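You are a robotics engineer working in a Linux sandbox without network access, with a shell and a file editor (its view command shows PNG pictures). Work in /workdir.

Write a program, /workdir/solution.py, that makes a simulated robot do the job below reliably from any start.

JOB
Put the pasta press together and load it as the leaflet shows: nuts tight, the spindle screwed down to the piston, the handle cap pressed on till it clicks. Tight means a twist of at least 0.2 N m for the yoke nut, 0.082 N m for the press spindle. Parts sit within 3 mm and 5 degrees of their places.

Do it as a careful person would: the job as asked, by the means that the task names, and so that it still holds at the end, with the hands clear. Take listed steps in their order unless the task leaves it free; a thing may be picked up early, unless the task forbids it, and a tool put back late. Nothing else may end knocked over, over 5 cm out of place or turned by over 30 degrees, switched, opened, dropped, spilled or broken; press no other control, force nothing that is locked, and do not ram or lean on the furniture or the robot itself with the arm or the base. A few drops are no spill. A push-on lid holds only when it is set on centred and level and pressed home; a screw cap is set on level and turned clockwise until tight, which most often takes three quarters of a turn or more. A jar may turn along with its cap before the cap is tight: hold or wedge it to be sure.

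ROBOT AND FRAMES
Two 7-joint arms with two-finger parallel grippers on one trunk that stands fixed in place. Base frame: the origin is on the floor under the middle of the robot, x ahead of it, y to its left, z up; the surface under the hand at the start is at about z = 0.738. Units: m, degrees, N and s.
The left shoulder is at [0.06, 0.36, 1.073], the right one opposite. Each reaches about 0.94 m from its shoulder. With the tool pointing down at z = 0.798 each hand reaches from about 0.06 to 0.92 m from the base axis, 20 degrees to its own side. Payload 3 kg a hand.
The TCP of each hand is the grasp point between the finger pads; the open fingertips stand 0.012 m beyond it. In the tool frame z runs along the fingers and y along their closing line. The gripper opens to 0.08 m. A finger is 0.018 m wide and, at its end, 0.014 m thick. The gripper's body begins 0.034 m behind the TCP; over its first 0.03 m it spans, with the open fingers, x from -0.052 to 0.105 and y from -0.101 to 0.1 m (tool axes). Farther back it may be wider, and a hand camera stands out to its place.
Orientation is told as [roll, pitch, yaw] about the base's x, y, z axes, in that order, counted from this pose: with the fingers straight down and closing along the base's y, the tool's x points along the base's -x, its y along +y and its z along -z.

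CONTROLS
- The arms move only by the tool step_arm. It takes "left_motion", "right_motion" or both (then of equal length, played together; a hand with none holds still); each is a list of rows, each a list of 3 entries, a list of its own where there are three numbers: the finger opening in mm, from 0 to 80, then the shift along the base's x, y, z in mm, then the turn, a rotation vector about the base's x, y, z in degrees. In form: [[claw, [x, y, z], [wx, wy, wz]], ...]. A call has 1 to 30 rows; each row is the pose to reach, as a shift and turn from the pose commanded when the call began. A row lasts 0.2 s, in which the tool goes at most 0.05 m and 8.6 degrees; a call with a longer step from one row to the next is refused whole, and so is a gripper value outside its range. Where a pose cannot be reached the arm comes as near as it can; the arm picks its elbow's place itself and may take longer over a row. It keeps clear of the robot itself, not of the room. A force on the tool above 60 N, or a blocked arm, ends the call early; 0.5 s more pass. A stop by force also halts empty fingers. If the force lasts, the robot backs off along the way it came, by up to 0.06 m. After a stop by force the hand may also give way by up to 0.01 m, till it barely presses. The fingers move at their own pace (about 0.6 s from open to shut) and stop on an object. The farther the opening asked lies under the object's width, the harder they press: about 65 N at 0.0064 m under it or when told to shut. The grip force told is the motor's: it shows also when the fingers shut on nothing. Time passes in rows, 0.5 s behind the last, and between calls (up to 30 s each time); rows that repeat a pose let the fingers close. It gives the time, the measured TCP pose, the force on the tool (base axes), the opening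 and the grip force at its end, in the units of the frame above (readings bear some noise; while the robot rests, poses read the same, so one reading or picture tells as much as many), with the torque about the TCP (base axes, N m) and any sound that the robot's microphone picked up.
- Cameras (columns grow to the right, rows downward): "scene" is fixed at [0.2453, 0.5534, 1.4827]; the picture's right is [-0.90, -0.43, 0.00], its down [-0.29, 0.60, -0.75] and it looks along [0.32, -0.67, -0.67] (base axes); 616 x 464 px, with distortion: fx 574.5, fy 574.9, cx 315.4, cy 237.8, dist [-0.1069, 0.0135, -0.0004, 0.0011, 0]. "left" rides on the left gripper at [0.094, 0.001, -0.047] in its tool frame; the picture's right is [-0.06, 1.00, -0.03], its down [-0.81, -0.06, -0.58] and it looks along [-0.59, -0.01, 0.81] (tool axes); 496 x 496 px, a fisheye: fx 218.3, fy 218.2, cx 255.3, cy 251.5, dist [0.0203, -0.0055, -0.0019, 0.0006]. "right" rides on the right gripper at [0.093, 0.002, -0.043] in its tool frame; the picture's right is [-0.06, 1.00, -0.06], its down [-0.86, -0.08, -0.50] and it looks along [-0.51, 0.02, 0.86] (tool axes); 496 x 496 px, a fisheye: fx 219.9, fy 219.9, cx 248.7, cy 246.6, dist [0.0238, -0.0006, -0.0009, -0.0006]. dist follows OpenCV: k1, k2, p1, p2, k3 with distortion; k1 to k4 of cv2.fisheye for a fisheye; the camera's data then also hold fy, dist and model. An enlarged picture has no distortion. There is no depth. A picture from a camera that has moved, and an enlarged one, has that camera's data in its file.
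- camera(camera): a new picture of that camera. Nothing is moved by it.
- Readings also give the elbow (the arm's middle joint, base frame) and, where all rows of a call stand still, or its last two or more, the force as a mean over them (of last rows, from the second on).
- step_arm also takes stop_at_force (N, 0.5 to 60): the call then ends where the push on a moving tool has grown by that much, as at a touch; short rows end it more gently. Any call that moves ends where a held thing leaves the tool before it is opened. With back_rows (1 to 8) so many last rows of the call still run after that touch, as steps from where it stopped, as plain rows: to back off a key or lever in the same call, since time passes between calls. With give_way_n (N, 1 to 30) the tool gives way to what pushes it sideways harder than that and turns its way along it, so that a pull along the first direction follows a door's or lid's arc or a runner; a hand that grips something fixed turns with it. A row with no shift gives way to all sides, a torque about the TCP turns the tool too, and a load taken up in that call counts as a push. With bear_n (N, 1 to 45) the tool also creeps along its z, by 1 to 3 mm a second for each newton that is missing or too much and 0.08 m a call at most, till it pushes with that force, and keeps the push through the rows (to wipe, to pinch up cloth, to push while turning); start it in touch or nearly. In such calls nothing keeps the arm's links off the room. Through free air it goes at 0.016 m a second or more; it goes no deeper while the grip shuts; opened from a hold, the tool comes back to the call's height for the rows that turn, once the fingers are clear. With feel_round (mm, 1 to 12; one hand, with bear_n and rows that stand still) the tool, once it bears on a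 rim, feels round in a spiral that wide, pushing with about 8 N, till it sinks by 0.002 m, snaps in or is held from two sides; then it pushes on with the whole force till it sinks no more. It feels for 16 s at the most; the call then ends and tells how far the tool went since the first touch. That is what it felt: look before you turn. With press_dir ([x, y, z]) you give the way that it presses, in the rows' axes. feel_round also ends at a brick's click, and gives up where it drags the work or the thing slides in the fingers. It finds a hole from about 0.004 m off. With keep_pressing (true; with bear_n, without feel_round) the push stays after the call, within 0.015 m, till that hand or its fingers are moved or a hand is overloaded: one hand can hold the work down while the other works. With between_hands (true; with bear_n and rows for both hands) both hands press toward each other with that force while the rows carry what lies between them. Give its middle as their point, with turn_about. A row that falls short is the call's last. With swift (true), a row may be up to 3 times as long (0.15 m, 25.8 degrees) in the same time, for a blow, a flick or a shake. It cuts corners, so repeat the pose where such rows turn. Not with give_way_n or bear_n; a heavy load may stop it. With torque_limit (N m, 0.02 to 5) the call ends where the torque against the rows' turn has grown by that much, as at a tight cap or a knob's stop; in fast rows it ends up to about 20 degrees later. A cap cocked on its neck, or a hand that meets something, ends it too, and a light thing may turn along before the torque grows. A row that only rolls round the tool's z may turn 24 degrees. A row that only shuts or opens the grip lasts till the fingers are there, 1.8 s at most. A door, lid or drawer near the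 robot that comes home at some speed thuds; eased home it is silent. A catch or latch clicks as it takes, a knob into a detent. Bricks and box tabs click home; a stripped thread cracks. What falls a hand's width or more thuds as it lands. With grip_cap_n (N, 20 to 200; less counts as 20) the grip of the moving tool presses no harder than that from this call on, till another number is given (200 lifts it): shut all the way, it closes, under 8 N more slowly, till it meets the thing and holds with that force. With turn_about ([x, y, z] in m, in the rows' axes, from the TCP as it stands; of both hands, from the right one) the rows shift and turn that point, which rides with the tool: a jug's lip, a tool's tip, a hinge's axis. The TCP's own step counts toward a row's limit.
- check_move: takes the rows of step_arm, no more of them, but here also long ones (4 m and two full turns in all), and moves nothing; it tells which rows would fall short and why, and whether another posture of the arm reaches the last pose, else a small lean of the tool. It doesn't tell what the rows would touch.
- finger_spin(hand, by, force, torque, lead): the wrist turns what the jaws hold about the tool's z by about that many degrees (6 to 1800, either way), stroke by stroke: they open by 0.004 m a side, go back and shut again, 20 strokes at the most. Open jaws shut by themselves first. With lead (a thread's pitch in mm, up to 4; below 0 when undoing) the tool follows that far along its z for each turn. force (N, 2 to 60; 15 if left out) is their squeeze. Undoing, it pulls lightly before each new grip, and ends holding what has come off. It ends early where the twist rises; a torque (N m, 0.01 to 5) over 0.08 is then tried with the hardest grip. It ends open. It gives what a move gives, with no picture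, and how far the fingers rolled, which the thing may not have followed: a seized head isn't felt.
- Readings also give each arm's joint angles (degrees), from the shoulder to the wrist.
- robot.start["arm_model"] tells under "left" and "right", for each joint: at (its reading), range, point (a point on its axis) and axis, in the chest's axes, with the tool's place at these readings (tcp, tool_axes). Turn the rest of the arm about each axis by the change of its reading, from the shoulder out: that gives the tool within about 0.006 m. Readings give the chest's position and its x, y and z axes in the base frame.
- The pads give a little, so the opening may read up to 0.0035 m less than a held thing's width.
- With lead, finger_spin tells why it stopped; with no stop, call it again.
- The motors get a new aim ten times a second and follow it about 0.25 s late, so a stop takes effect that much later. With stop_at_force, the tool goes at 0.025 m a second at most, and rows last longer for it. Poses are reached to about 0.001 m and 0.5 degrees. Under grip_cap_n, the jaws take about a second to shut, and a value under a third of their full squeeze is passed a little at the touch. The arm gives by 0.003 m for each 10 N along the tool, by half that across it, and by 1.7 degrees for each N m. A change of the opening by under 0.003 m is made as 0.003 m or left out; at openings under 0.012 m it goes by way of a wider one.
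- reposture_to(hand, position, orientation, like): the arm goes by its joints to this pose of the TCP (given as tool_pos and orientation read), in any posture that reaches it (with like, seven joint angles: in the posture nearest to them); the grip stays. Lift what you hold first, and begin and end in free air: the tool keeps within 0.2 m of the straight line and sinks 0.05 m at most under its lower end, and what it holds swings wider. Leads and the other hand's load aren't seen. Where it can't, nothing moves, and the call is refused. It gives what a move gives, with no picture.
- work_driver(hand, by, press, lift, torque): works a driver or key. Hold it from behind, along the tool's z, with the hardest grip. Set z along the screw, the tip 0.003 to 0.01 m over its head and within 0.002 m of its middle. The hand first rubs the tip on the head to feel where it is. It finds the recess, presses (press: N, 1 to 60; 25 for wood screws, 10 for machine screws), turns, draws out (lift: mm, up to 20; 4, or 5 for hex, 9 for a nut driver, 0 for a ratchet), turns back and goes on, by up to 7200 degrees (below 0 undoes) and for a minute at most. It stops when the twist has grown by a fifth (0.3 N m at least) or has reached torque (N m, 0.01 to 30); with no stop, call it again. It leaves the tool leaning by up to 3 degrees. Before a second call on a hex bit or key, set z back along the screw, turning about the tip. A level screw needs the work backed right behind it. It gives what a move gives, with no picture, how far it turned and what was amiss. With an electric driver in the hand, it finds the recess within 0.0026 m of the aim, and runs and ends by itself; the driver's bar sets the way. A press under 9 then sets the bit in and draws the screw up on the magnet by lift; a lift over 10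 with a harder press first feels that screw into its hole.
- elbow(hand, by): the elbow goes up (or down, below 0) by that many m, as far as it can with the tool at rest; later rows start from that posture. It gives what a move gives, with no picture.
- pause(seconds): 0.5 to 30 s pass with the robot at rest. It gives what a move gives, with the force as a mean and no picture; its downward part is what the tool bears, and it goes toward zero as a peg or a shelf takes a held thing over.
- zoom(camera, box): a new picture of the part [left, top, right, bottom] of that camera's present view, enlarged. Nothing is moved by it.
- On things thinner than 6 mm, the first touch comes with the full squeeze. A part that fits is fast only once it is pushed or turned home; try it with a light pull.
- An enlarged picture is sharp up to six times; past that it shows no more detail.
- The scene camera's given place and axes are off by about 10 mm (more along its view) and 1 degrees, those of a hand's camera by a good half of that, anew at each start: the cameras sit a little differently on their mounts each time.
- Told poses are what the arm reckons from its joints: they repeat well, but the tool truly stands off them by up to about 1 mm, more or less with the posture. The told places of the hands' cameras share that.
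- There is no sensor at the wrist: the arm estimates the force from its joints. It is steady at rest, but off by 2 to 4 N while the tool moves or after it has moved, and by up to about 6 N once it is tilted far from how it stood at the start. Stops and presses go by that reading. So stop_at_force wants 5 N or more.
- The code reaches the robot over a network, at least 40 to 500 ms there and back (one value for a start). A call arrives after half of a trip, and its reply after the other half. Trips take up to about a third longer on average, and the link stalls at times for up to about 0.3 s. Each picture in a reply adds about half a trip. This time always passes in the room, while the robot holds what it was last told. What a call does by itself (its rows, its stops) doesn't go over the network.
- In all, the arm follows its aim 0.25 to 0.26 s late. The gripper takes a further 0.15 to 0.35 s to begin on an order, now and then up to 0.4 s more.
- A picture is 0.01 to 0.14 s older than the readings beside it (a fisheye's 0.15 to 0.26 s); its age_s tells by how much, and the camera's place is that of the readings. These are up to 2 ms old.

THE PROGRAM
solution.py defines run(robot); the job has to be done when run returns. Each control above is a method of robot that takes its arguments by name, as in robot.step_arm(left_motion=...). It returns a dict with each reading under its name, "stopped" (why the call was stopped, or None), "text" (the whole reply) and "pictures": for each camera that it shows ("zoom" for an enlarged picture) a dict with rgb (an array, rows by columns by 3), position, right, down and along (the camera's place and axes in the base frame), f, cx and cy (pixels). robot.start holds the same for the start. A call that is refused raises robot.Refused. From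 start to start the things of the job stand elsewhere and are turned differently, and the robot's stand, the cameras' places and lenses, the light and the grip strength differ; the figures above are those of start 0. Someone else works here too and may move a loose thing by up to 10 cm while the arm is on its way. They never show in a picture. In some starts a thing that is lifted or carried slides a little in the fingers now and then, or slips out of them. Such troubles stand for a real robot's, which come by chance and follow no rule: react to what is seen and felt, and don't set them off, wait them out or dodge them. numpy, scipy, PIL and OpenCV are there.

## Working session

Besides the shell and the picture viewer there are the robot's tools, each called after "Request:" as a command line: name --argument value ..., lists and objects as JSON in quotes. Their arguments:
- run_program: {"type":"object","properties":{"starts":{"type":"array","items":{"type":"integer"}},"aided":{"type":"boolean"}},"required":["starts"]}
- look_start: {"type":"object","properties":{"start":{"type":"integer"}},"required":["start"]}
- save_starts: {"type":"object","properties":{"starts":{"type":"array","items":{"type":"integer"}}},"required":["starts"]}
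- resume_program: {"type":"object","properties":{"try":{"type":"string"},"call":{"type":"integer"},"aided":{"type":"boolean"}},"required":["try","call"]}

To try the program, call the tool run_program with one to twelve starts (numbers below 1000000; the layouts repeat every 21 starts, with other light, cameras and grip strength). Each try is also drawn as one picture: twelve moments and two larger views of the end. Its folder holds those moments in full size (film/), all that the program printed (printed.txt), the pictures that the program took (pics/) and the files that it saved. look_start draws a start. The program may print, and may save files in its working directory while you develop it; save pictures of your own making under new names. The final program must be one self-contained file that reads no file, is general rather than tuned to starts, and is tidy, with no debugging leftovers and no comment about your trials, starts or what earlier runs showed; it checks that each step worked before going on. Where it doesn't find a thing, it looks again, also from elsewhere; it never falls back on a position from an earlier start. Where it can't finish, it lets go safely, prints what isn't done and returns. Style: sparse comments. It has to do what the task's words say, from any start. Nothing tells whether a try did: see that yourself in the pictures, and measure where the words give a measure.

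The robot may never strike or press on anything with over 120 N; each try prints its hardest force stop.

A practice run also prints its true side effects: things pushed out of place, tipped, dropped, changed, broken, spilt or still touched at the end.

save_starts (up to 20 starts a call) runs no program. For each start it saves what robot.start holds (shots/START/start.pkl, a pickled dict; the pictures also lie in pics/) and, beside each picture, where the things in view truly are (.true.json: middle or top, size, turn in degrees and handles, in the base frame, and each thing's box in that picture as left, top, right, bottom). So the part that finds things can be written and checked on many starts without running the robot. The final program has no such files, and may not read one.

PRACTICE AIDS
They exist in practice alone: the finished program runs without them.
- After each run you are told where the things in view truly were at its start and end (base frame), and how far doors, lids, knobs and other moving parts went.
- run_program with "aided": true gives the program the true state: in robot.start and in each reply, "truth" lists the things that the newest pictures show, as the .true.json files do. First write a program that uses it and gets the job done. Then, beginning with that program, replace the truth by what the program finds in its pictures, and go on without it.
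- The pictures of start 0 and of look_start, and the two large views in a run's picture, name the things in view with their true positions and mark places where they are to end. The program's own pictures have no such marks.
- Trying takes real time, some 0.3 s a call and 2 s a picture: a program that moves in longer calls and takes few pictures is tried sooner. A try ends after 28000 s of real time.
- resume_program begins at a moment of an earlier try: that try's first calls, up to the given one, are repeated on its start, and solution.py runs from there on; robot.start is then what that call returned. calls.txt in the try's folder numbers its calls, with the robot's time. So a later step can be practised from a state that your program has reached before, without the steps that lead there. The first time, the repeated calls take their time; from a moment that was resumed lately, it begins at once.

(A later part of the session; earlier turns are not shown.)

```bash
cd /workdir && cat src/a_base.py src/d_find.py
```

```text
"""Assembles and loads the pasta press, guided by the two hand cameras and by touch."""
import contextlib
import copy
import functools
import heapq
import itertools
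from collections import Counter, defaultdict, namedtuple

import cv2
import numpy as np
from scipy import ndimage
from scipy.optimize import least_squares
from scipy.spatial.transform import Rotation

MM = 0.001
UP = np.array([0.0, 0.0, 1.0])
FINGERS_DOWN = np.diag([-1.0, 1.0, -1.0])


class Trouble(Exception):
    """A step did not work out."""


class Blocked(Trouble):
    """An arm did not get where it was sent."""


class Lost(Trouble):
    """A part was not found."""


def first(items):
    return items[0]


def score_of(thing):
    return thing.score


def unit(v):
    return v / np.maximum(np.linalg.norm(v, axis=-1, keepdims=True), 1e-12)


def turn(rotvec):
    return Rotation.from_rotvec(np.asarray(rotvec, float), degrees=True).as_matrix()


def turn_of(matrix):
    return Rotation.from_matrix(matrix).as_rotvec(degrees=True)


def yawed(angle):
    return turn([0, 0, angle])


def all_yaws(step):
    return turn(np.outer(np.arange(0, 360, step), UP))


def heading(v):
    return float(np.degrees(np.arctan2(v[1], v[0])))


def wrap(angle, period=360.0):
    return (angle + period / 2) % period - period / 2


def at_height(p, z):
    return np.array([p[0], p[1], z])


def apart(p, q):
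    return float(np.hypot(p[0] - q[0], p[1] - q[1]))


# ---------------------------------------------------------------- pictures

class View:
    """A picture of a hand camera; mount corrects the told camera pose (shift, turn)."""

    def __init__(self, picture, mount):
        self.rgb = np.ascontiguousarray(picture['rgb'])
        self.told_pos = np.array(picture['position'], float)
        u, _, vt = np.linalg.svd(np.column_stack([picture[k] for k in ('right', 'down', 'along')]))
        self.told_axes = u @ vt
        self.focal = np.array([picture['f'], picture.get('fy') or picture['f']], float)
        self.centre = np.array([picture['cx'], picture['cy']], float) - 0.5
        self.fisheye = picture.get('model') == 'fisheye'
        if self.fisheye:
            self.lens = np.r_[np.asarray(picture['dist'], float)[::-1], 1.0]
        self.slopes = {}
        self.remount(mount)

    def remount(self, mount):
        self.pos = self.told_pos + self.told_axes @ mount[:3]
        self.axes = self.told_axes @ turn(mount[3:])

    def project(self, points):
        p = (points - self.pos) @ self.axes
        if self.fisheye:
            r = np.maximum(np.hypot(p[..., 0], p[..., 1]), 1e-9)
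            angle = np.minimum(np.arctan2(r, p[..., 2]), 1.5)
            gain = angle * np.polyval(self.lens, angle ** 2) / r
        else:
            gain = 1 / np.maximum(p[..., 2], 1e-4)
        return p[..., :2] * gain[..., None] * self.focal + self.centre

    def sees(self, points, past_fingers=True):
        """Whether points lie in the picture and clear of the hand's own outline."""
        px = self.project(points)
        size = np.array(self.rgb.shape[1::-1])
        inside = np.all((px > 2) & (px < size - 3), axis=-1)
        if self.fisheye:
            inside &= np.linalg.norm(px - self.centre, axis=-1) < 0.485 * size[0]
        p = (points - self.pos) @ self.axes
        inside &= p[..., 1] < 0.9 * p[..., 2]
        if past_fingers:
            inside &= (p[..., 1] < 0.25 * p[..., 2]) | (np.abs(p[..., 0]) < 0.28 * p[..., 2])
        return inside

    def sample(self, image, px):
        px = np.asarray(px, np.float32)
        return cv2.remap(image, px[..., 0], px[..., 1], cv2.INTER_LINEAR, borderMode=cv2.BORDER_REPLICATE)

    def gradient(self, sigma, glint):
        """Colour contrast across columns and across rows, without bright streaks narrower than glint."""
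        if (sigma, glint) not in self.slopes:
            image = cv2.morphologyEx(self.rgb, cv2.MORPH_OPEN, cv2.getStructuringElement(cv2.MORPH_ELLIPSE, (glint, glint)))
            image = blur(np.log(image.astype(np.float32) + 20), sigma)
            gain = 2.5 * np.hypot(sigma, 0.9) / 8
            self.slopes = dict(list(self.slopes.items())[-3:])
            self.slopes[sigma, glint] = [cv2.Sobel(image, cv2.CV_32F, dx, 1 - dx, scale=gain) for dx in (1, 0)]
        return self.slopes[sigma, glint]


class Grid:
    """Level raster; rows run along x, columns along y."""

    def __init__(self, low, high, step):
        self.low, self.step = np.array(low[:2], float), step
        self.shape = tuple(np.ceil((np.array(high[:2]) - self.low) / step).astype(int))

    def points(self, z):
        return self.place(np.moveaxis(np.indices(self.shape), 0, -1), z)

    def place(self, cells, z):
        xy = self.low + np.asarray(cells) * self.step
        return np.concatenate([xy, np.broadcast_to(z, xy.shape[:-1])[..., None]], axis=-1)

    def cell(self, points):
        cells = np.rint((np.asarray(points)[..., :2] - self.low) / self.step).astype(int)
        cells = np.clip(cells, 0, np.array(self.shape) - 1)
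        return cells[..., 0], cells[..., 1]


def blur(image, sigma):
    return cv2.GaussianBlur(image, (0, 0), sigma)


def peak_offset(before, peak, after):
    return np.clip(0.5 * (before - after) / np.minimum(before - 2 * peak + after, -1e-9), -1, 1)


# ---------------------------------------------------------------- camera calibration

def table_matches(views, height, step, reach):
    """Pairs of table points that two views show with the same grain."""
    middle = np.mean([v.pos for v in views], axis=0)
    grid = Grid(middle - [0.27, 0.36, 0], middle + [0.33, 0.36, 0], step)
    points = grid.points(height)
    half, span = 11, int(np.ceil(reach / step))
    wide = half + span
    maps = []
    for view in views:
        grey = np.log(view.sample(view.rgb, view.project(points)).mean(axis=2, dtype=np.float32) + 10)
        grain = blur(grey, 0.9) - blur(grey, 4)
        plain = view.sees(points) & (unit(view.pos - points)[..., 2] > 0.6)
        if reach < 20 * MM:
            plain &= np.abs(grain) < 0.2
        maps.append((np.clip(grain, -0.06, 0.06), ndimage.minimum_filter(plain, 2 * half + 1)))
    matches = []
    for a, b in itertools.combinations(range(len(views)), 2):
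        both = maps[a][1] & maps[b][1]
        cells = []
        for i, j in itertools.product(*(range(wide, n - wide, 2 * half) for n in grid.shape)):
            if not both[i, j]:
                continue
            score = cv2.matchTemplate(maps[b][0][i - wide:i + wide + 1, j - wide:j + wide + 1],
                                      maps[a][0][i - half:i + half + 1, j - half:j + half + 1],
                                      cv2.TM_CCOEFF_NORMED)
            _, best, _, (v, u) = cv2.minMaxLoc(score)
            if best > 0.7 and 0 < u < 2 * span and 0 < v < 2 * span:
                cells.append([i, j, i + u - span + peak_offset(*score[u - 1:u + 2, v]),
                              j + v - span + peak_offset(*score[u, v - 1:v + 2])])
        if cells:
            cells = np.array(cells)
            rays = [(grid.place(c, height) - views[k].pos) @ views[k].axes
                    for k, c in ((a, cells[:, :2]), (b, cells[:, 2:]))]
            matches.append((a, b, *rays))
    return matches


def calibrate(views, height):
    """The camera's mount and the table's height at which all views agree on the table's grain."""
    def on_table(view, rays, z):
        d = rays @ view.axes.T
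        return view.pos[:2] + d[:, :2] * ((z - view.pos[2]) / d[:, 2:])

    def apply(x):
        mount = np.r_[x[:3] * MM, x[3:6] / 10]
        for view in views:
            view.remount(mount)
        return mount, height + x[6] * MM

    def misfit(x, matches):
        _, z = apply(x)
        gaps = [on_table(views[a], p, z) - on_table(views[b], q, z) for a, b, p, q in matches]
        nearer = np.mean([v.told_pos[2] - height for v in views]) / np.mean([v.pos[2] - z for v in views])
        return np.r_[np.concatenate(gaps).ravel() * nearer / MM, x / 30]

    x = np.zeros(7)
    for step, reach, scale in ((3, 48, 2.0), (2, 10, 0.7), (1.3, 4, 0.4)):
        matches = table_matches(views, apply(x)[1], step * MM, reach * MM)
        if sum(len(m[2]) for m in matches) < 40:
            raise Trouble('the hand camera sees too little of the table')
        for soft in (4 * scale, scale):
            x = least_squares(misfit, x, loss='cauchy', f_scale=soft, args=(matches,), xtol=1e-4).x
    return apply(x)


# ---------------------------------------------------------------- finding things

def spots(radius, z):
    return ring(radius, z)[::max(1, int(radius / 4)), :3]


ON_BOARD = ('pillar', 'spindle')
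ONE_WAY_UP = ('die', 'barrel', 'nut', 'spindle', 'cap')
UPTURNED = ('yoke', 'nut', 'cap')
Look = namedtuple('Look', 'outline spots tint fit')
LOOKS = {
    'stand': Look([frame(159, 79, DECK, step=2), ring(25.2, DECK)], None, None, 0.4),
    'board': Look([frame(170, 60, BOARD, step=2)], None, None, 0.4),
    'die': Look([ring(23.5, 15.5)], spots(20.5, 16), (0.45, -0.45, -0.62), 0.5),
    'barrel': Look([ring(25, 100), ring(21, 100)], spots(25.5, 60), (0.16, -0.38, -0.5), 0.35),
    'dough': Look([ring(18.5, 68)], spots(9, 70), (0.23, -0.8, -0.3), 0.4),
    'piston': Look([ring(20, 37)], spots(10, 38), (0, 0, 0.17), 0.4),
    'pillar': Look([ring(9, 132), ring(5, 132)], np.vstack([spots(9.5, 50), spots(9.5, 100)]), (0, 0, -0.3), 0.33),
    'yoke': Look([frame(155.4, 35.4, 15.7, step=2)], frame(80, 24, 16, step=30)[:, :3], (0.8, 0, -0.75), 0.5),
    'nut': Look([ring(14.7, 16)], spots(10.5, 16), (0, 0.05, -1.05), 0.48),
    'spindle': Look([ring(13.8, 98)], spots(14.3, 89), (0, 0, -0.32), 0.24),
    'handle': Look([frame(48, 16, 8, -55, 2), frame(48, 16, 8, 55, 2)],
                   np.vstack([line((k * 38, 0, 16.3), (k * 74, 0, 16.3))[:, :3] for k in (-1, 1)]), (0.28, -0.3, -0.43), 0.38),
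    'cap': Look([ring(11, 15)], spots(5.6, 20), (0, 0.05, -1.0), 0.48),
}


def edge_field(views, grid, z, others=()):
    """The edge direction (as a doubled angle) on which the views agree at each cell of a level."""
    points = grid.points(z).astype(np.float32)
    field, seen = np.zeros((2, *grid.shape), np.float32), np.full(grid.shape, 0.7, np.float32)
    for view in views:
        level = blur(np.log(view.sample(view.rgb, view.project(points)).astype(np.float32) + 20), 0.8)
        gx, gy = (cv2.Sobel(level, cv2.CV_32F, 1 - k, k, scale=0.3) for k in (1, 0))
        xx, yy, xy = (np.einsum('ijk,ijk->ij', a, b) / 3 for a, b in ((gx, gx), (gy, gy), (gx, gy)))
        sparse = points[2::4, 2::4]
        sight = view.pos - sparse
        detail = view.sees(sparse) * np.clip(0.16 * sight[..., 2] / np.linalg.norm(sight, axis=-1) ** 3, 0, 1)
        for other in others:
            near = (detail > 0) & (np.linalg.norm(sparse - other.middle, axis=-1) < 1.3 * other.reach)
            detail[near] *= ~other.hides(view.pos, sparse[near])
        weight = cv2.resize(detail.astype(np.float32), grid.shape[::-1])
        field += np.stack([xx - yy, 2 * xy]) * (weight / (xx + yy + 0.006))
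        seen += weight
    return field / seen


def candidates(kind, scale, foot, field, grid, count, slant=0):
    """The places where the kind's level outline fits the edge field best."""
    edges, angles = np.vstack(LOOKS[kind].outline), range(0, 180, 3) if SHAPES[kind].long else [0]
    if slant:
        edges = np.hstack(Thing(kind, 1, np.zeros(3)).tipped(np.zeros(3), 0, slant).edges_from(1e4 * UP))
        edges, angles = edges[np.abs(edges[:, 5]) < 0.5], range(0, 360 if kind in ONE_WAY_UP else 180, 4)
    half = int(np.linalg.norm(edges[:, :2], axis=1).max() * scale / grid.step) + 4
    best, yaws = np.full(grid.shape, -1.0), np.zeros(grid.shape)
    for yaw in angles:
        cells = np.rint(edges[:, :3] @ yawed(yaw).T * scale / grid.step).astype(int) + half
        doubled = 2 * (np.arctan2(edges[:, 4], edges[:, 3]) + np.radians(yaw + 90))
        score = 0
        for layer, part in zip(field, (np.cos(doubled), np.sin(doubled))):
            stamp = np.zeros((2 * half + 1,) * 2, np.float32)
            np.add.at(stamp, (cells[:, 0], cells[:, 1]), part / len(edges))
            score = score + cv2.filter2D(layer, -1, blur(stamp, 1.1 if slant else 0.6), borderType=cv2.BORDER_CONSTANT)
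        yaws[score > best] = yaw
        best = np.maximum(best, score)
    peaks = np.argwhere((best == ndimage.maximum_filter(best, int(16 * MM / grid.step))) & (best > 0.01))
    found = []
    for i, j in sorted(peaks, key=lambda p: -best[p[0], p[1]])[:count]:
        found.append(Thing(kind, scale, np.zeros(3)).tipped(grid.place((i, j), foot), yaws[i, j], slant))
        found[-1].score = best[i, j]
    return found


def tint_of(thing, views, table, others=()):
    """Log red, blue and brightness of a thing against those of the table round it."""
    flank = [s.middle + (s.half + 0.3) * (-0.8, y, z) for s in thing.shape.solids for y in (-0.6, 0.6) for z in (-0.5, 0.5)]
    upright = thing.moved(thing.middle - np.linalg.norm(thing.middle - thing.pos) * UP, yawed(thing.yaw))
    thing, points = (thing, thing.world(flank)) if thing.lying else (upright, upright.world(LOOKS[thing.kind].spots))
    around = Grid(thing.pos - 0.1, thing.pos + 0.1, 0.01).points(table).reshape(-1, 3)
    tints = []
    for view in views:
        shown, bare = view.sees(points, past_fingers=False), view.sees(around)
        for other in (thing, *others):
            shown &= ~other.hides(view.pos, points)
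        if shown.any() and bare.sum() > 20:
            own, ground = (np.log(view.sample(view.rgb, view.project(p)[None])[0] + 8.0)
                           @ np.array([[1, 0, 1 / 3], [-1, -1, 1 / 3], [0, 1, 1 / 3]]) for p in (points[shown], around[bare]))
            ground = ground[ground[:, 2] + ground[:, 1] >= np.median(ground[:, 2] + ground[:, 1])]
            tints.append(own - np.median(ground, axis=0))
    return np.median(np.vstack(tints), axis=0) if tints else np.zeros(3)


def best_views(thing, views, others=(), count=8):
    showing = [v for v in views if v.sees(thing.middle) and not any(o.hides(v.pos, thing.middle) for o in others)]
    return sorted(showing, key=lambda v: np.linalg.norm(v.pos - thing.middle) / v.focal[0])[:count]


def level_ways(thing):
    """The ways in which a thing can move on a level surface so that it shows."""
    return SLIDE + [swing(UP, thing.reach / thing.scale)] * bool(thing.shape.long or thing.lying)


def likeness(thing, views, table, others, leeway=1.0):
    """About 1 for a fitted thing with the outline and the colour of its kind."""
    look = LOOKS[thing.kind]
    colourful = np.hypot(*look.tint[:2])
    spread = leeway * np.array([0.07 + 0.2 * look.tint[0], 0.08 + 0.5 * colourful, 0.35])
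    return thing.score / look.fit * np.exp(-0.15 * (((tint_of(thing, views, table, others) - look.tint) / spread) ** 2).sum())


def spot_stand(views, table):
    """Roughly where the largest red patch is."""
    grid = Grid((0.45, -0.5), (0.85, 0.6), 4 * MM)
    points = grid.points(table + 0.07)
    votes, seen = 0, 0.3
    for view in views:
        rgb = view.sample(view.rgb, view.project(points)).astype(np.float32) + 5
        shown = view.sees(points, past_fingers=False)
        redness = np.log(rgb[..., 0] / rgb[..., 1])
        votes, seen = votes + shown * (redness > np.median(redness) + 0.45), seen + shown
    score = ndimage.uniform_filter(votes / seen, (22, 40))
    return grid.place(np.unravel_index(score.argmax(), score.shape), table)


def find_stand(views, near, table):
    grid = Grid(near - 0.25, near + 0.25, 2 * MM)
    field = edge_field(views, grid, table + 0.97 * DECK * MM)
    stand = max((candidates('stand', size * MM, table, field, grid, 1)[0] for size in np.arange(0.88, 1.07, 0.03)),
                key=score_of)
    return fit(stand, best_views(stand, views, count=12), level_ways(stand) + [GROW], 3)


def around(stand):
    return Grid(stand.pos - [0.38, 0.52, 0], stand.pos + [0.3, 0.52, 0], 1.5 * MM)


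def find_board(views, table, known):
    """The peg board under the pillars and the spindle, its socket toward the spindle."""
    near = np.mean([part.pos for part in known[1:]], axis=0)
    grid, scale = Grid(near - 0.15, near + 0.15, 1.5 * MM), known[0].scale
    boards = candidates('board', scale, table, edge_field(views, grid, table + BOARD * scale, known), grid, 8)
    board = max(boards, key=lambda board: board.score - 3 * apart(board.pos, near))
    spindle = next(part for part in known if part.kind == 'spindle')
    return board.moved(board.pos, yawed(180 * (board.local(spindle.pos)[0] < 0)) @ board.axes)


def find_parts(kinds, views, grid, table, known):
    """As many parts of the listed kinds as the views show, apart from the known things."""
    scale, fields, scored = known[0].scale, {}, []
    for kind, foot in itertools.product(sorted(set(kinds)), (0, BOARD)):
        if foot and kind not in ON_BOARD:
            continue
        height = foot + LOOKS[kind].outline[0][0, 2]
        level = round(height / 4)
        if level not in fields:
            fields[level] = edge_field(views, grid, table + height * scale, known[:1])
        for thing in candidates(kind, scale, table + foot * scale, fields[level], grid, 12):
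            showing = best_views(thing, views, known)
            thing = fit(thing, showing, level_ways(thing), 3, known)
            if len(showing) > 1:
                scored.append((likeness(thing, showing, table, known), thing))
    wanted, found = list(kinds), []
    for score, thing in sorted(scored, key=lambda pair: -pair[0]):
        taken = any(o.distance(thing.pos + 9 * MM * UP, beneath=False) < 5 * MM for o in known + found if o.kind != 'board')
        if score > 0.5 and thing.kind in wanted and not taken:
            wanted.remove(thing.kind)
            thing.score = score
            found.append(thing)
    return found


def rated(thing, views, bench, reach, free=False):
    """The thing fitted, with its likeness as score; free lets it lean on something."""
    ways, level = level_ways(thing), yawed(thing.yaw)
    if free:
        ways += [shift(UP, reach / 4), swing(level[:, 1], thing.reach / thing.scale, reach / 3)]
        ways += [swing(thing.axes[:, 0], thing.shape.breadth, reach / 3)] * (not thing.lying)
    thing = fit(thing, views, ways, reach, bench.things)
    shown = sum(len(thing.outline(v, bench.things)[0]) / max(1, len(thing.edges_from(v.pos)[0])) for v in views)
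    mirroring = thing.kind in ON_BOARD and bench.stand.distance(thing.middle) < 10 * MM and thing.middle[2] > bench.table + 0.07
    thing.score = likeness(thing, views, bench.table, bench.things, 5 if mirroring else 1)
    thing.score *= shown > 1.1 and thing.rim[:, 2].min() > bench.table - 4.5 * MM
    return thing


def new_sights(part, views, earlier, grid, bench):
    """Things like the part that the earlier views do not show, each with the spot on which it rests."""
    scale, found = part.scale, []
    for base, foot in ((None, 0), (bench.board, BOARD), (bench.stand, DECK)):
        level = grid.points(bench.table + (foot + 6) * scale)
        free = bench.room(level, beneath=False, enough=5 * MM) > 4.5 * MM
        if base:
            free &= base.distance(level) < part.reach
        for slant in {0, 0 if part.shape.long else SLANTS.get(part.kind, 90)} if free.any() else ():
            height = bench.table + (foot + (part.shape.radius if slant else LOOKS[part.kind].outline[0][0, 2])) * scale
            now, before = (edge_field(v, grid, height, [bench.stand]) for v in (views, earlier))
            old = ndimage.maximum_filter((now * before).sum(axis=0) / ((now ** 2).sum(axis=0) + 0.01), 3)
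            for thing in candidates(part.kind, scale, bench.table + foot * scale, now * free * (old < 0.4), grid, 6, slant):
                spot = at_height(thing.middle, bench.table + foot * scale)
                if not base or base.distance(spot) < 0.3 * part.reach:
                    seen = rated(thing, best_views(thing, views, [bench.stand]), bench, 5)
                    log('  fallen?', part.kind, foot, slant, thing.middle * 1e3, thing.yaw, thing.score, seen.score)  # dev
                    found.append((seen.score * thing.score, seen, spot))
    chosen = []
    for _, thing, spot in sorted(found, key=first, reverse=True):
        if thing.score > 0.25 and all(np.linalg.norm(spot - other) > 10 * MM for _, other in chosen):
            chosen.append((thing, spot))
    return chosen[:3]


def resting_pose(thing, spot, views, bench):
    """How the thing rests on a spot, by close views of it."""
    poses = [(0, 0)] + [(0, 180)] * (thing.kind in UPTURNED)
    poses += [(yaw, SLANTS.get(thing.kind, 90)) for yaw in range(0, 360, 30) if not thing.shape.long]
    level = sorted((rated(thing.tipped(spot, thing.yaw + yaw, slant), views, bench, 9) for yaw, slant in poses), key=score_of)
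    props = [seen.propped(pitch, roll) for seen in level[-2:] for pitch in range(-24, 25, 12)
             for roll in ([0] if seen.lying else [-12, 0, 12])]
    leaning = rated(max((rated(prop, views, bench, 9, free=True) for prop in props), key=score_of), views, bench, 4, free=True)
    log('  poses', [(f.slant, round(float(f.score), 2)) for f in level[::-1][:4]], 'leaning', leaning.slant, leaning.score, np.degrees(np.arcsin(np.clip(leaning.axes[2], -1, 1))), (leaning.rim[:, 2].min() - bench.table) / MM)  # dev
    if leaning.score < 1.15 * level[-1].score or leaning.middle[2] < thing.tipped(spot, 0, leaning.slant).middle[2] + 2 * MM:
        return level[-1]
    if thing.kind == 'handle':
        along, middle = leaning.axes[:, 0], leaning.middle
        leaning.axes = yawed(heading(along)) @ turn([0, -np.degrees(np.arcsin(along[2])), 0])
        leaning.pos += middle - leaning.middle
    return leaning


def square_of(spindle, views):
    """The spindle, turned as its square drive shows."""
    turned = [spindle.moved(spindle.pos, spindle.axes @ yawed(yaw)) for yaw in range(0, 90, 5)]
    return max((fit(thing, views, [swing(thing.axes[:, 2], 8, 1)], 1) for thing in turned), key=score_of)


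def relief(views, grid, table):
    """Per cell the height at which the views agree on its pattern, else -1."""
    greys = [blur(np.log(v.rgb.mean(axis=2, dtype=np.float32) + 20), 1.0) for v in views]
    best, heights = np.full(grid.shape, 0.35), np.full(grid.shape, -1.0)
    for height in np.arange(0, 0.27, 5 * MM):
        points = grid.points(table + height)
        total = power = count = 0
        for view, grey in zip(views, greys):
            level = view.sample(grey, view.project(points))
            slope = np.stack([cv2.Sobel(level, cv2.CV_32F, 1 - k, k, scale=0.3) for k in (0, 1)])
            shown = cv2.resize(view.sees(points[::4, ::4]).astype(np.float32), grid.shape[::-1]) > 0.9
            slope *= shown / np.sqrt((slope ** 2).sum(axis=0) + 0.006)
            total, power, count = total + slope, power + (slope ** 2).sum(axis=0), count + shown
        score = blur((total ** 2).sum(axis=0) - power, 1.2) / (
            blur(power * np.maximum(count - 1, 0), 1.2) + 0.1 * count * (count - 1) + 4)
        heights[score > best] = height
        best = np.maximum(best, score)
    for low in (0.1, 0.05):
        patches, _ = ndimage.label(heights > low)
        heights[(patches > 0) & (np.bincount(patches.ravel())[patches] < 40)] = -1
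    return heights
```

```bash
cd /workdir && N=40 W=220 tmp/lg 047_start50 484 502; echo ------; N=40 W=220 tmp/lg 047_start54 124 140
```

```text
gauge pillar [59.61 -0.84 80.21] 80 0.52
CHECKPOINT 6 call 484
PICK yoke 20.07 left -20 0 [817.96 254.05 740.66]
 #485 t814 r 6r c33 [0. 0. 168.6] -> [719.4 -54.6 1150.7] F [0. 0.6 -0.4] o 33.0 g 0.1
 #486 t818 r 17r c33 [-389.5 -445.2 -0.4] -> [329.3 -500. 1149.9] F [-1.3 -0.2 0. ] o 33.0 g 0.1
 #487 t820 r reposture_to -> [329.8 -500. 1149.6] F [-1. 0.6 0. ] o 33.0 g 0.1
 #488 t820 r 1r c33 [0.2 0. 0. ] -> [329.7 -500.1 1149.7] F [-1.1 0.7 0.1] o 33.0 g 0.0
 #489 t821 l 1r c55 [0. 0. 0.] -> [330.1 499.9 1150.3] F [-0.5 -0.7 -1.4] o 55.1 g 0.1
 #490 t825 l 16r c55 [486.5 -243.9 -0. ] -> [817. 255.5 1149.9] F [-0.8 0. -0.2] o 55.1 g 0.0
 #491 t826 l reposture_to -> [816.7 255.3 1150. ] F [-0.8 0.3 -1. ] o 55.1 g 0.1
 #492 t829 l 10r c80 [-0.1 0.1 -349.9] -> [816.7 255.9 800.2] F [-0.3 0. -1.5] o 80.1 g 0.0
sight yoke [0.36 -0.47] 0.07 0.5 0.43
 #496 t833 l 4r c50 [0.3 -0.5 -0. ] -> [816.6 255.8 800.4] F [0. 0.3 -1.9] o 50.0 g 0.0
 #497 t834 l 11r c50 [0.1 -0.1 -42.4] S10 -> [817. 255.4 785.1] F [0. 0.4 -0.8] o 50.0 g 0.1 TOUCH
opening 50.0 33.94
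 #498 t836 l 3r c50 [0. 0. 0.] -> [817. 255.4 785.2] F [-0.6 0.3 -0.5] o 50.0 g 0.0
TROUBLE <run_path>.Trouble: the yoke is not where it was
CHECKPOINT trouble498 call 498
 #499 t839 l 14r c50 [0. 0. 60.] S18 -> [816.6 255.9 845.9] F [-0.5 0.6 -1.9] o 50.0 g 0.1
 #500 t841 l 7r c50 [0. 0. 185.5] -> [816.3 255.4 1031.8] F [-1.5 0.3 -0.6] o 50.0 g 0.0
 #501 t845 l 18r c50 [-10.6 -17.6 -0.6] -> [805.9 237.5 1030.1] F [0.4 0.1 -1.1] o 50.0 g 0.0
 #502 t847 l reposture_to -> [806. 237.3 1030.9] F [-0.9 -0.6 -1.1] o 50.0 g 0.0
------
 #124 t194 l 1r c34 [-0.1 0. -12.2] -> [500.4 139.5 841.8] F [0.7 -0.8 -1.8] o 33.4 g 1.2
in hand dough [-0.09 -0. -0.28] -0.08 0.28 0
 #127 t199 l 18r c34 [-0.1 0. -45.6] S7 -> [499.8 139.6 797.1] F [0.3 -0.3 -1. ] o 33.4 g 1.4
foot [-0.03 0.18 -0.1 ]
 #128 t201 l 4r c52 [0. 0. 0.] -> [499.8 139.6 797.1] F [0.2 -0.2 -1. ] o 51.3 g 0.1
 #129 t204 l 10r c52 [0. 0. 36.8] S18 -> [499.9 139.4 833.4] F [1.2 0.9 -1.6] o 51.3 g 0.1
sight dough [-0.16 -0.16] 0.0 0.6 1.33
STUCK ['cap']
PICK cap 28.09 left 20 0 [670.36 203.06 737.77]
 #132 t208 l 5r c52 [0. 0. 106.4] -> [499.6 138.9 939.9] F [1. 0.3 -2.4] o 51.3 g 0.0
 #133 t212 l 19r c52 [168.2 63.2 -0. ] -> [667.7 202.6 940. ] F [0.8 -0.7 -0.9] o 51.3 g 0.1
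 #134 t214 l 6r c80 [0.1 0. -148.3] -> [668.2 202.9 791.7] F [0.8 -0.5 -1.7] o 80.0 g 0.2
sight cap [0. 0.] 0.0 0.0 0.0
TROUBLE <run_path>.Trouble: the cap is not where it was
CHECKPOINT trouble137 call 137
 #138 t220 l 14r c80 [0. 0. 60.] S18 -> [668.1 202.7 851.7] F [0.4 -0.3 -2.6] o 80.0 g 0.0
 #139 t222 l 6r c80 [0. 0. 176.4] -> [668. 202.6 1028. ] F [0.4 -0.5 -0.6] o 80.0 g 0.0
 #140 t227 l 22r c80 [-8.5 -10.1 -0.1] -> [659.6 193. 1027.9] F [0.8 1.9 -1.8] o 80.0 g 0.2
```

```bash
cd /workdir && grep -A14 "^PICK yoke" runs/047_start50/log.txt | grep -E "PICK|TOUCH|sight" | cut -c1-220; grep -E "^PICK cap" runs/047_start54/log.txt
```

```text
PICK yoke 20.07 left -20 0 [817.96 254.05 740.66]
sight yoke [ 0.36 -0.47] 0.07 0.5 0.43
  #497 t834 l 11r c50 [  0.1  -0.1 -42.4] {'stop_at_force': 10} -> [817.  255.4 785.1] F [ 0.   0.4 -0.8] Mz -0.13 o 50.0 g 0.1 sw -2/21/-65 {'stopped': 'TOUCH'}
PICK yoke 28.07 left -20 0 [818.34 253.53 740.66]
sight yoke [-0.2   0.16] 0.19 0.48 0.4
  #560 t932 l 11r c50 [ -0.1   0.  -42.3] {'stop_at_force': 10} -> [817.  255.9 781.6] F [-0.2  1.2  0. ] Mz 0.15 o 50.0 g 0.1 sw -1/20/-64 {'stopped': 'TOUCH'}
PICK yoke 23.44 left 10 -45 [818.37 253.69 740.66]
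sight yoke [ 0.33 -0.61] 0.0 0.45 0.68
  #622 t1027 l 11r c50 [ -0.    0.1 -43.3] {'stop_at_force': 10} -> [795.3 284.8 777.1] F [-2.8 -1.7  1.4] Mz 0.01 o 50.0 g 0.1 sw 3/-9/-41 {'stopped': 'TOUCH'}
PICK yoke 36.07 left -20 0 [818.45 253.44 740.66]
sight yoke [0.03 0.15] 0.04 0.48 0.42
  #683 t1121 l 11r c50 [ -0.    0.  -42.3] {'stop_at_force': 10} -> [817.8 255.6 778.2] F [-1.1  0.3 -1.3] Mz 0.19 o 50.0 g 0.1 sw -1/20/-64 {'stopped': 'TOUCH'}
PICK yoke 31.44 left 10 -45 [818.26 253.52 740.66]
sight yoke [ 0.58 -0.45] 0.08 0.46 0.65
  #745 t1218 l 11r c50 [  0.   -0.1 -43.3] {'stop_at_force': 10} -> [795.4 285.3 772.2] F [-2.7 -0.5  1.8] Mz -0.05 o 50.0 g 0.0 sw 2/-8/-41 {'stopped': 'TOUCH'}
PICK yoke 44.07 left -20 0 [818.39 253.55 740.66]
sight yoke [-0.14 -0.21] 0.06 0.49 0.42
  #807 t1313 l 11r c50 [ -0.   -0.  -42.4] {'stop_at_force': 10} -> [817.6 255.  773.1] F [-3.2  0.   0.7] Mz 0.12 o 50.0 g 0.0 sw -0/20/-65 {'stopped': 'TOUCH'}
PICK yoke 39.43 left 10 -45 [818.11 253.63 740.66]
sight yoke [ 0.98 -0.87] 0.36 0.46 0.69
  #868 t1407 l 11r c50 [  0.1  -0.1 -43.3] {'stop_at_force': 10} -> [795.  285.3 770.8] F [-0.1 -0.1 -0.2] Mz -0.11 o 50.0 g 0.1 sw 2/-8/-41 {'stopped': 'TOUCH'}
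PICK yoke 52.07 left -20 0 [818.48 253.61 740.66]
sight yoke [ 0.08 -0.24] -0.16 0.48 0.4
  #930 t1504 l 11r c50 [  0.   -0.  -42.4] {'stop_at_force': 10} -> [817.7 255.8 770.7] F [-0.9 -1.4 -1.2] Mz 0.1 o 50.0 g 0.1 sw -1/20/-65 {'stopped': 'TOUCH'}
PICK cap 28.09 left 20 0 [670.36 203.06 737.77]
PICK cap 28.6 left 20 0 [670.45 202.92 737.77]
PICK cap 28.6 left 20 0 [670.49 202.81 737.77]
PICK cap 28.59 left 20 0 [670.38 202.91 737.77]
PICK cap 28.59 left 20 0 [670.29 202.89 737.77]
PICK cap 28.09 left 20 0 [670.33 202.8  737.77]
PICK cap 28.59 left 20 0 [670.41 202.84 737.77]
PICK cap 28.59 left 20 0 [670.32 202.86 737.77]
```

```bash
cd /workdir && cat src/e_body.py && sed -n 1,190p src/f_plan.py
```

```text
# ---------------------------------------------------------------- reach and clearance

class Bench:
    """The table and all that is on it."""

    def __init__(self, table, stand, board, parts):
        self.table, self.stand, self.board, self.parts = table, stand, board, parts
        self.grid = Grid((0.28, stand.pos[1] - 0.65), (1.12, stand.pos[1] + 0.65), 4 * MM)
        self.clutter = self.bare = None
        self.snags = []

    @property
    def things(self):
        return [self.stand, self.board, *self.parts]

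    def without(self, *gone, added=()):
        bench = copy.copy(self)
        bench.parts = [p for p in self.parts if p not in gone] + list(added)
        return bench

    def leaflet(self, floor, heights):
        """Heights of the plane that leans behind the stand, of which the pictures show only a band."""
        x, y = np.moveaxis(floor[..., :2] - self.stand.pos[:2], -1, 0)
        band = (heights > 20 * MM) & (x > 0.12) & (np.abs(y) < 0.4)
        if band.sum() < 50:
            return np.full(heights.shape, -1.0)
        terms = np.column_stack([np.ones(band.sum()), y[band], heights[band]])
        plane = np.array([np.median(x[band] - 0.5 * heights[band]), -np.tan(np.radians(self.stand.yaw - 90)), 0.5])
        for soft in (10 * MM, 3 * MM):
            plane = least_squares(lambda p: terms @ p - x[band], plane, loss='cauchy', f_scale=soft).x
        left, right = np.percentile(y[band][np.abs(terms @ plane - x[band]) < 5 * MM], (99.5, 0.5))
        return np.where((y < left + 0.02) & (y > right - 0.02), (x - plane[0] - plane[1] * y) / max(plane[2], 0.1), -1)

    def map_clutter(self, heights):
        """Notes the bare table, and the distance from whatever is no part of the press."""
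        floor = self.grid.points(self.table)
        leaflet = self.leaflet(floor, heights)
        gap = np.min([thing.distance(floor) for thing in self.things], axis=0)
        shaded = (gap < 40 * MM) | (np.linalg.norm(floor - self.stand.pos, axis=-1) < 0.27)
        heights[(shaded & (heights < 45 * MM)) | (gap < 16 * MM) | (self.stand.distance(floor) < 40 * MM)] = 0
        bare = ndimage.binary_fill_holes(ndimage.binary_closing(heights == 0, iterations=12))
        self.bare = ndimage.binary_erosion(bare, iterations=8)
        heights = np.where(leaflet > -0.12, leaflet + 6 * MM, heights)
        heights[heights < 12 * MM] = -1
        self.clutter = ndimage.distance_transform_edt(np.minimum(heights, 0.29)[..., None] < np.arange(0, 0.4, 6 * MM),
                                                      sampling=(4 * MM, 4 * MM, 6 * MM)).astype(np.float32)

    def room(self, points, radii=0.0, beneath=True, enough=50 * MM):
        """How much room balls have."""
        level = np.clip(np.rint((points[..., 2] - self.table) / (6 * MM)).astype(int), 0, self.clutter.shape[2] - 1)
        radii = np.broadcast_to(radii, level.shape)
        room = np.minimum(self.clutter[(*self.grid.cell(points), level)] + 4 * MM - radii, enough)
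        for thing in self.things:
            offset = points - thing.middle
            near = np.einsum('...k,...k', offset, offset) < (1.1 * thing.reach + radii + room) ** 2
            if near.any():
                room[near] = np.minimum(room[near], thing.distance(points[near], beneath) - radii[near])
        return room


def balls(start, end, count, radius):
    return np.column_stack([np.linspace(start, end, count), np.full(count, radius)]) * MM


ARM_SPAN = 0.7135
REST = np.array([0.33, 0.5, 1.15])
FINGER = np.array([(x, y, 8.5, 4.5) for x in (-5.5, 5.5) for y in (3.5, 10.5)]
                  + [(0, 7, 2, 9), (0, 7, -8, 9), (0, 14, -22, 13)]) * MM
PALM = np.vstack([balls((x, -91, -46), (x, 91, -46), 14, 14) for x in (-7, 7)]
                 + [balls((-41, y, -58), (-41, y, -82), 3, 14) for y in (-8, 8)]
                 + [balls((x, 45, -125), (x, 67, -122), 2, 24) for x in (-13, 13)]
                 + [balls((0, -80, -66), (0, 80, -66), 10, 26), balls((0, -77, -88), (0, 77, -88), 9, 30),
                    balls((30, 0, -103), (85, 0, -76), 7, 10), balls((0, 0, -128), (0, 0, -248), 6, 46)])
WRIST = np.vstack([balls((0, -9, 0), (0, 85, 0), 6, 54), balls((30, 0, 0), (58, 0, 0), 2, 54)])
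FOREARM = np.vstack([balls((-40, 88, 0), (-140, 70, 0), 5, 44), balls((-175, 35, 0), (-215, 5, 0), 2, 62),
                     balls((-260, 0, 0), (-340, 0, 0), 3, 64)])


def hand_balls(arm, opening):
    """Balls that fill the hand, those of the fingers first."""
    finger = FINGER + (0, opening / 2, 0, 0)
    camera = arm.bracket[0] / MM - 14 * arm.bracket[1][:, 2]
    return np.vstack([finger, finger * (1, -1, 1, 1), PALM, balls(camera - (0, 9, 0), camera + (0, 9, 0), 2, 24)])


def placed(ball_rows, origins, axes):
    return origins[..., None, :] + ball_rows[:, :3] @ np.swapaxes(axes, -1, -2)


def dot(a, b):
    return (a * b).sum(axis=-1, keepdims=True)


def arm_frames(arm, pos, axes):
    """The wrist's middle and the axes of wrist and forearm, elbow up, for stacks of tool poses."""
    pointing = axes[..., 2]
    flange = pos - 0.207 * pointing
    forearm = (flange - arm.shoulder) * [1, 1, 0]
    radial = np.cross(pointing, unit(np.cross(UP, forearm)))
    for _ in range(4):
        outward = unit(forearm - pointing * dot(forearm, pointing) + radial * np.maximum(0.35 - dot(forearm, radial), 0))
        wrist = flange - 0.088 * outward
        line_out = wrist - arm.shoulder
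        span = np.linalg.norm(line_out, axis=-1, keepdims=True)
        bend = np.arccos(np.clip((span ** 2 + 0.3928 ** 2 - 0.3266 ** 2) / (2 * 0.3928 * span), -1, 1)) + 0.21
        forearm = unit(line_out) * np.cos(bend) - unit(np.cross(line_out, np.cross(UP, line_out))) * np.sin(bend)
    hinge = np.cross(outward, pointing)
    return wrist, *(np.stack([x, -arm.sign * hinge, np.cross(x, hinge)], axis=-1) for x in (outward, forearm))


def stretch(arm, pos, axes):
    return np.linalg.norm(arm_frames(arm, pos, axes)[0] - arm.shoulder, axis=-1)


def within_reach(arm, pos, axes):
    """The position drawn in toward the shoulder as far as the arm's length asks."""
    inward = unit(at_height(arm.shoulder - pos, 0))
    for _ in range(4):
        pos = pos + inward * max(0.0, stretch(arm, pos, axes) - ARM_SPAN - 1.5 * MM)
    return pos


def wrist_angles(arm, pos, axes, frames=None):
    """How far the last joint is from the middle of its range, and about how far the forearm is twisted."""
    wrist, wrist_axes, forearm_axes = frames or arm_frames(arm, pos, axes)
    back = np.einsum('ni,nij->nj', -axes[:, :, 0], wrist_axes)
    normal = unit(np.cross(UP, wrist - arm.shoulder))
    aside, under = (dot(axes[:, :, 2], way)[:, 0] for way in (normal, np.cross(normal, forearm_axes[:, :, 0])))
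    return (np.abs(wrap(45 - np.degrees(np.arctan2(back[:, 1], back[:, 0])))),
            np.degrees(np.arctan2(np.maximum(np.abs(aside) - 0.1, 0), np.maximum(under, 0) + 0.01)))


def underside(arm, axes):
    """How far the hand's lowest point, but for the fingers, lies under the TCP."""
    hand = hand_balls(arm, 0)[2 * len(FINGER):]
    return (hand[:, 3] - axes[..., 2, :] @ hand[:, :3].T).max(axis=-1)


def body_room(bench, arm, pos, axes, opening, sway=0.0):
    """The room of each ball of hand, wrist and swaying forearm, for stacks of tool poses."""
    wrist, wrist_axes, forearm_axes = arm_frames(arm, pos, axes)
    bodies = ((hand_balls(arm, opening), pos, axes), (WRIST, wrist, wrist_axes), (FOREARM + (0, 0, 0, sway), wrist, forearm_axes))
    return bench.room(np.concatenate([placed(*body) for body in bodies], axis=1),
                      np.concatenate([body[0][:, 3] for body in bodies]))


def pose_costs(bench, arm, pos, axes, opening, rise):
    """How awkward each pose is, with the way up from it; infinite where it cannot be used."""
    wrist, wrist_axes, forearm_axes = arm_frames(arm, pos, axes)
    span = np.maximum(np.linalg.norm(wrist - arm.shoulder, axis=1), stretch(arm, pos + rise * UP, axes))
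    roll, twisted = wrist_angles(arm, pos, axes, (wrist, wrist_axes, forearm_axes))
    flex = dot(wrist_axes[:, :, 0], forearm_axes[:, :, 0])[:, 0]
    costs = (50 * np.maximum(span - 0.67, 0) + np.maximum(roll - 110, 0) / 12 + roll / 300
             + 8 * np.maximum(0.3 - flex, 0) + np.maximum(twisted - 35, 0) / 10)
    for spot, closing in bench.snags:
        costs += 8 * (np.linalg.norm((pos - spot)[:, :2], axis=1) < 15 * MM) * (axes[:, :, 1] @ closing) ** 8
    usable = ((span < ARM_SPAN) & (np.linalg.norm((wrist - arm.shoulder)[:, :2], axis=1) > 0.24) & (roll < 142) & (flex > -0.3)
              & (twisted < 78) & (np.minimum(pos[:, 2] - underside(arm, axes), wrist[:, 2] - 0.13) > bench.table + 3.5 * MM))
    tips = hand_balls(arm, opening)[:2 * len(FINGER)]
    usable &= (placed(tips, pos, axes)[..., 2] - tips[:, 3]).min(axis=1) > bench.table
    for point in (pos, wrist):
        usable &= np.linalg.norm((point - REST * (1, -arm.sign, 1))[:, :2], axis=1) > 0.31
    costs[~usable] = np.inf
    if usable.any():
        room = body_room(bench, arm, pos[usable], axes[usable], opening) / MM
        fingers, rest = (part.min(axis=1) for part in np.hsplit(room, [2 * len(FINGER)]))
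        costs[usable] += np.where((fingers > 1) & (rest > 4), 12 / np.maximum(fingers + 2, 1) + 80 / np.maximum(rest, 1), np.inf)
    return costs


# ---------------------------------------------------------------- planning

# Per kind: the width between the jaws, and how far over the foot the fingertips end.
GRIPS = {'die': (48, 7), 'barrel': (50, 76), 'dough': (38, 50), 'piston': (41, 23.5), 'pillar': (18, 112),
         'yoke': (36, 3), 'nut': (30, 4), 'spindle': (28, 81), 'handle': (24, 3), 'cap': (22, 4)}
# Per kind that can lie on its side: how far from the foot it is gripped then, and at what lean it drops upright.
SIDE_GRIPS = {'die': ([8], 35), 'barrel': ([84, 50], 0), 'dough': ([54, 35], 0), 'piston': ([23], 18), 'nut': ([8], 35),
              'pillar': ([104, 120, 85, 66, 47, 28, 12], 0), 'spindle': ([89, 62, 35], 0), 'cap': ([8], 25)}
# In the leaflet's order: what the part goes on to, where along the stand, the foot's height on entering, when let go
# and when home, and how much higher it may be let go.
Step = namedtuple('Step', 'kind guide x entry down home slack', defaults=[2.5])
STEPS = [Step('die', 'stand', 0, DECK, 74, 74),
         Step('barrel', 'stand', 0, 92, DECK, DECK),
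         Step('dough', 'barrel', 0, 180, 135, 90, 10),
         Step('piston', 'barrel', 0, 180, 160.5, 160, 14),
         Step('pillar', 'rods', -ROD_X, ROD_TOP, 92, DECK, 30),
         Step('pillar', 'rods', ROD_X, ROD_TOP, 92, DECK, 30),
         Step('yoke', 'rods', 0, ROD_TOP, 212, 212),
         Step('nut', 'rods', -ROD_X, ROD_TOP, 238, 230.5),
         Step('nut', 'rods', ROD_X, ROD_TOP, 238, 230.5),
         Step('spindle', 'yoke', 0, 238, 224, 198.5, 6),
         Step('handle', 'spindle', 0, 322, 296.5, 296.5),
         Step('cap', 'handle', 0, 322, 314, 312.5)]
SCREWED = ('nut', 'spindle')
AWKWARD, REGRIP = 25, 35
Route = namedtuple('Route', 'cost hold taken put')
NO_ROUTE = Route(np.inf, None, None, None)


def symmetric_axes(thing, step):
    """The thing's axes, turned by the angles that make no difference."""
    return thing.axes @ all_yaws(360 if thing.lying else 180 if thing.shape.long else step)


class Hold:
    """A way to hold a part: the tool tilted about its closing line, at a site along the part."""

    def __init__(self, arm, kind, scale, tilt=0, site=0):
        self.arm, self.kind, self.tilt, self.site = arm, kind, tilt, site
        width, tips = GRIPS[kind]
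        self.width = (16 if kind == 'handle' and site else width) * scale
        self.opening = self.width + 16 * MM
        lean = np.radians(abs(tilt))
        self.point = np.array([site * scale, 0, tips * scale + (12 * np.cos(lean) + 9 * np.sin(lean)) * MM])
        self.axes = turn([0, tilt, 0]) @ FINGERS_DOWN
        if tips < 10 or kind == 'spindle':
            self.point[:2] -= 7 * MM * self.axes[:2, 2]
        self.cost = abs(tilt) / 3 + bool(tilt) + (site / 25) ** 2

    def pose(self, foot, part_axes):
        return foot + part_axes @ self.point, part_axes @ self.axes

    def costs(self, bench, foot, choices, rise):
        return pose_costs(bench, self.arm, *self.pose(foot, choices), self.opening, rise)

    def choices(self, thing, step):
        return symmetric_axes(thing, step)

    def easiest(self, bench, thing, rise=40 * MM, step=5):
        """The least cost of holding the thing where it is, and its axes that go with that."""
        choices = self.choices(thing, step)
        costs = self.costs(bench, thing.pos, choices, rise)
        return costs.min(), choices[costs.argmin()]


class SideHold(Hold):
    """A way to hold a part that lies on its side: the tool tilted from its top end, the camera either way."""

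    def __init__(self, arm, kind, scale, tilt, yaw, height):
        super().__init__(arm, kind, scale)
        self.width = 2 * scale * max(s.half[0] for s in SHAPES[kind].solids if abs(s.middle[2] - height) < s.half[2])
        self.opening = self.width + 14 * MM
        self.axes = turn([0, -tilt, 0]) @ yawed(yaw) @ FINGERS_DOWN
        tips = np.abs(self.axes[0]) @ (9, 0, 12) * MM
        self.point = np.array([min(0, self.width / 2 - tips - 2.5 * MM), 0, height * scale])
        if self.width > 20 * MM:
            self.point -= 4 * MM * self.axes[:, 2]
        self.cost = abs(min(tilt, 180 - tilt) - 58) / 10 + 3 * (height != SIDE_GRIPS[kind][0][0])
        hand = hand_balls(arm, self.width)[2 * len(FINGER):]
        self.room = (Thing(kind, scale, np.zeros(3)).distance(placed(hand, self.point, self.axes), False) - hand[:, 3]).min()

    def choices(self, thing, step):
        return all_yaws(360 if thing.lying else step) @ thing.axes


@functools.cache
def side_holds(arms, kind, scale):
    ways = [SideHold(arm, kind, scale, tilt, yaw, height)
            for arm in arms for tilt in range(34, 147, 8) for yaw in (0, 180) for height in SIDE_GRIPS[kind][0]]
    return sorted((hold for hold in ways if hold.room > 0), key=lambda hold: hold.cost)


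@functools.cache
def holds(arms, kind, scale, tilts=range(-40, 41, 5)):
    """The ways to hold a part that keep the hand off the table, the plainest first."""
    sites = {'yoke': (0, 45, -45), 'handle': (0, 45, -45, 68, -68)}
    ways = [Hold(arm, kind, scale, tilt, site) for arm in arms for tilt in tilts for site in sites.get(kind, [0])]
    return sorted((h for h in ways if h.point[2] - underside(h.arm, h.axes) > 3.5 * MM), key=lambda h: h.cost)


@functools.cache
def upturned_holds(arms, kind, scale):
    ways = [copy.copy(hold) for hold in holds(arms, kind, scale)]
    for hold in ways:
        hold.point, hold.axes = at_height(hold.point, SHAPES[kind].height * scale - hold.point[2]), turn([180, 0, 0]) @ hold.axes
    return ways


def ways_to_hold(arms, part):
    return (side_holds if part.lying else upturned_holds if part.slant else holds)(arms, part.kind, part.scale)


def seated(stand, step, height):
    return Thing(step.kind, stand.scale, stand.world([step.x, 0, height]), stand.axes)


def hover(step):
    """The height from which the camera sees past the held part to what it goes on to."""
    return step.entry + (30 if step.kind == 'yoke' else 12)


def mounting(bench, step):
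    """A function that tells what it costs to mount a part with a given hold, and with which axes."""
    goal = seated(bench.stand, step, step.down)
    rise = (hover(step) - step.down) * goal.scale
    goals = [(0, goal)]
    if step.kind == 'handle':
        square = next(part for part in bench.parts if part.kind == 'spindle')
        goals = [(extra, goal.moved(goal.pos, yawed(extra) @ square.axes)) for extra in (0, 90)]

    @functools.cache
    def cost(hold):
        if hold.site or (hold.tilt and step.kind in SCREWED):
            return np.inf, None
        if step.kind not in SCREWED:
            ways = [(extra, *hold.easiest(bench, there, rise)) for extra, there in goals]
            return min(((extra + least, axes) for extra, least, axes in ways), key=first)
        choices = symmetric_axes(goal, 10)
        costs = hold.costs(bench, goal.pos, choices, rise)
        swept = np.max([np.roll(costs, k) for k in range(-6, 7)], axis=0)
        return swept.min(), choices[swept.argmin()]
    return cost


def way_out(bench, part):
    """The shortest level shift that frees a part from under the stand, or None."""
    rim = part.rim
    if bench.stand.distance(rim).min() > 3 * MM or bench.stand.local(part.middle)[2] > DECK:
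        return np.zeros(3)
    ways = all_yaws(30) @ yawed(part.yaw)[:, 0]
    least = min(3 * MM, bench.room(rim, beneath=False).min() - 0.5 * MM)
    for length in np.arange(5, 160, 5) * MM:
        ways = [w for w in ways if bench.room(rim + w * length, beneath=False).min() > least]
        for way in ways:
            if bench.stand.distance(rim + way * length).min() > 6 * MM:
                return way * length
    return None


def route(bench, ways, part, use=None, step=5):
    """The cheapest way to pick a part up and, without letting go, to use it."""
    best = NO_ROUTE
    for hold in ways if way_out(bench, part) is not None else ():
        if hold.cost < best.cost:
            cost, taken = hold.easiest(bench, part, step=step)
            if hold.cost + cost < best.cost:
                more, put = use(hold) if use else (0, None)
                best = min(best, Route(hold.cost + cost + more, hold, taken, put), key=first)
    return best


def free_spots(bench, part):
    """Places on the bare table where the part could stand for a while, the handiest first."""
    middle = at_height((0.52, bench.stand.pos[1] / 2), bench.table)
    spots = Grid(middle - (0.14, 0.36, 0), middle + (0.16, 0.36, 0), 0.02).points(bench.table).reshape(-1, 3)
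    ranked = []
    for yaw in range(0, 360 if part.lying else 180 if part.shape.long else 1, 30):
        model = part.tipped(np.zeros(3), yaw, part.slant)
        rim = spots[:, None] + model.rim[::2]
        room = bench.room(rim, enough=0.11).min(axis=1) * bench.bare[bench.grid.cell(rim)].all(axis=1)
        ranked += [(0.2 * apart(s, middle) - r, model.moved(s + model.pos)) for s, r in zip(spots, room) if r > 20 * MM]
    chosen = []
    for _, there in sorted(ranked, key=first):
        if all(apart(there.middle, c.middle) > 0.05 or abs(wrap(there.yaw - c.yaw)) > 40 for c in chosen):
            chosen.append(there)
            yield there
```

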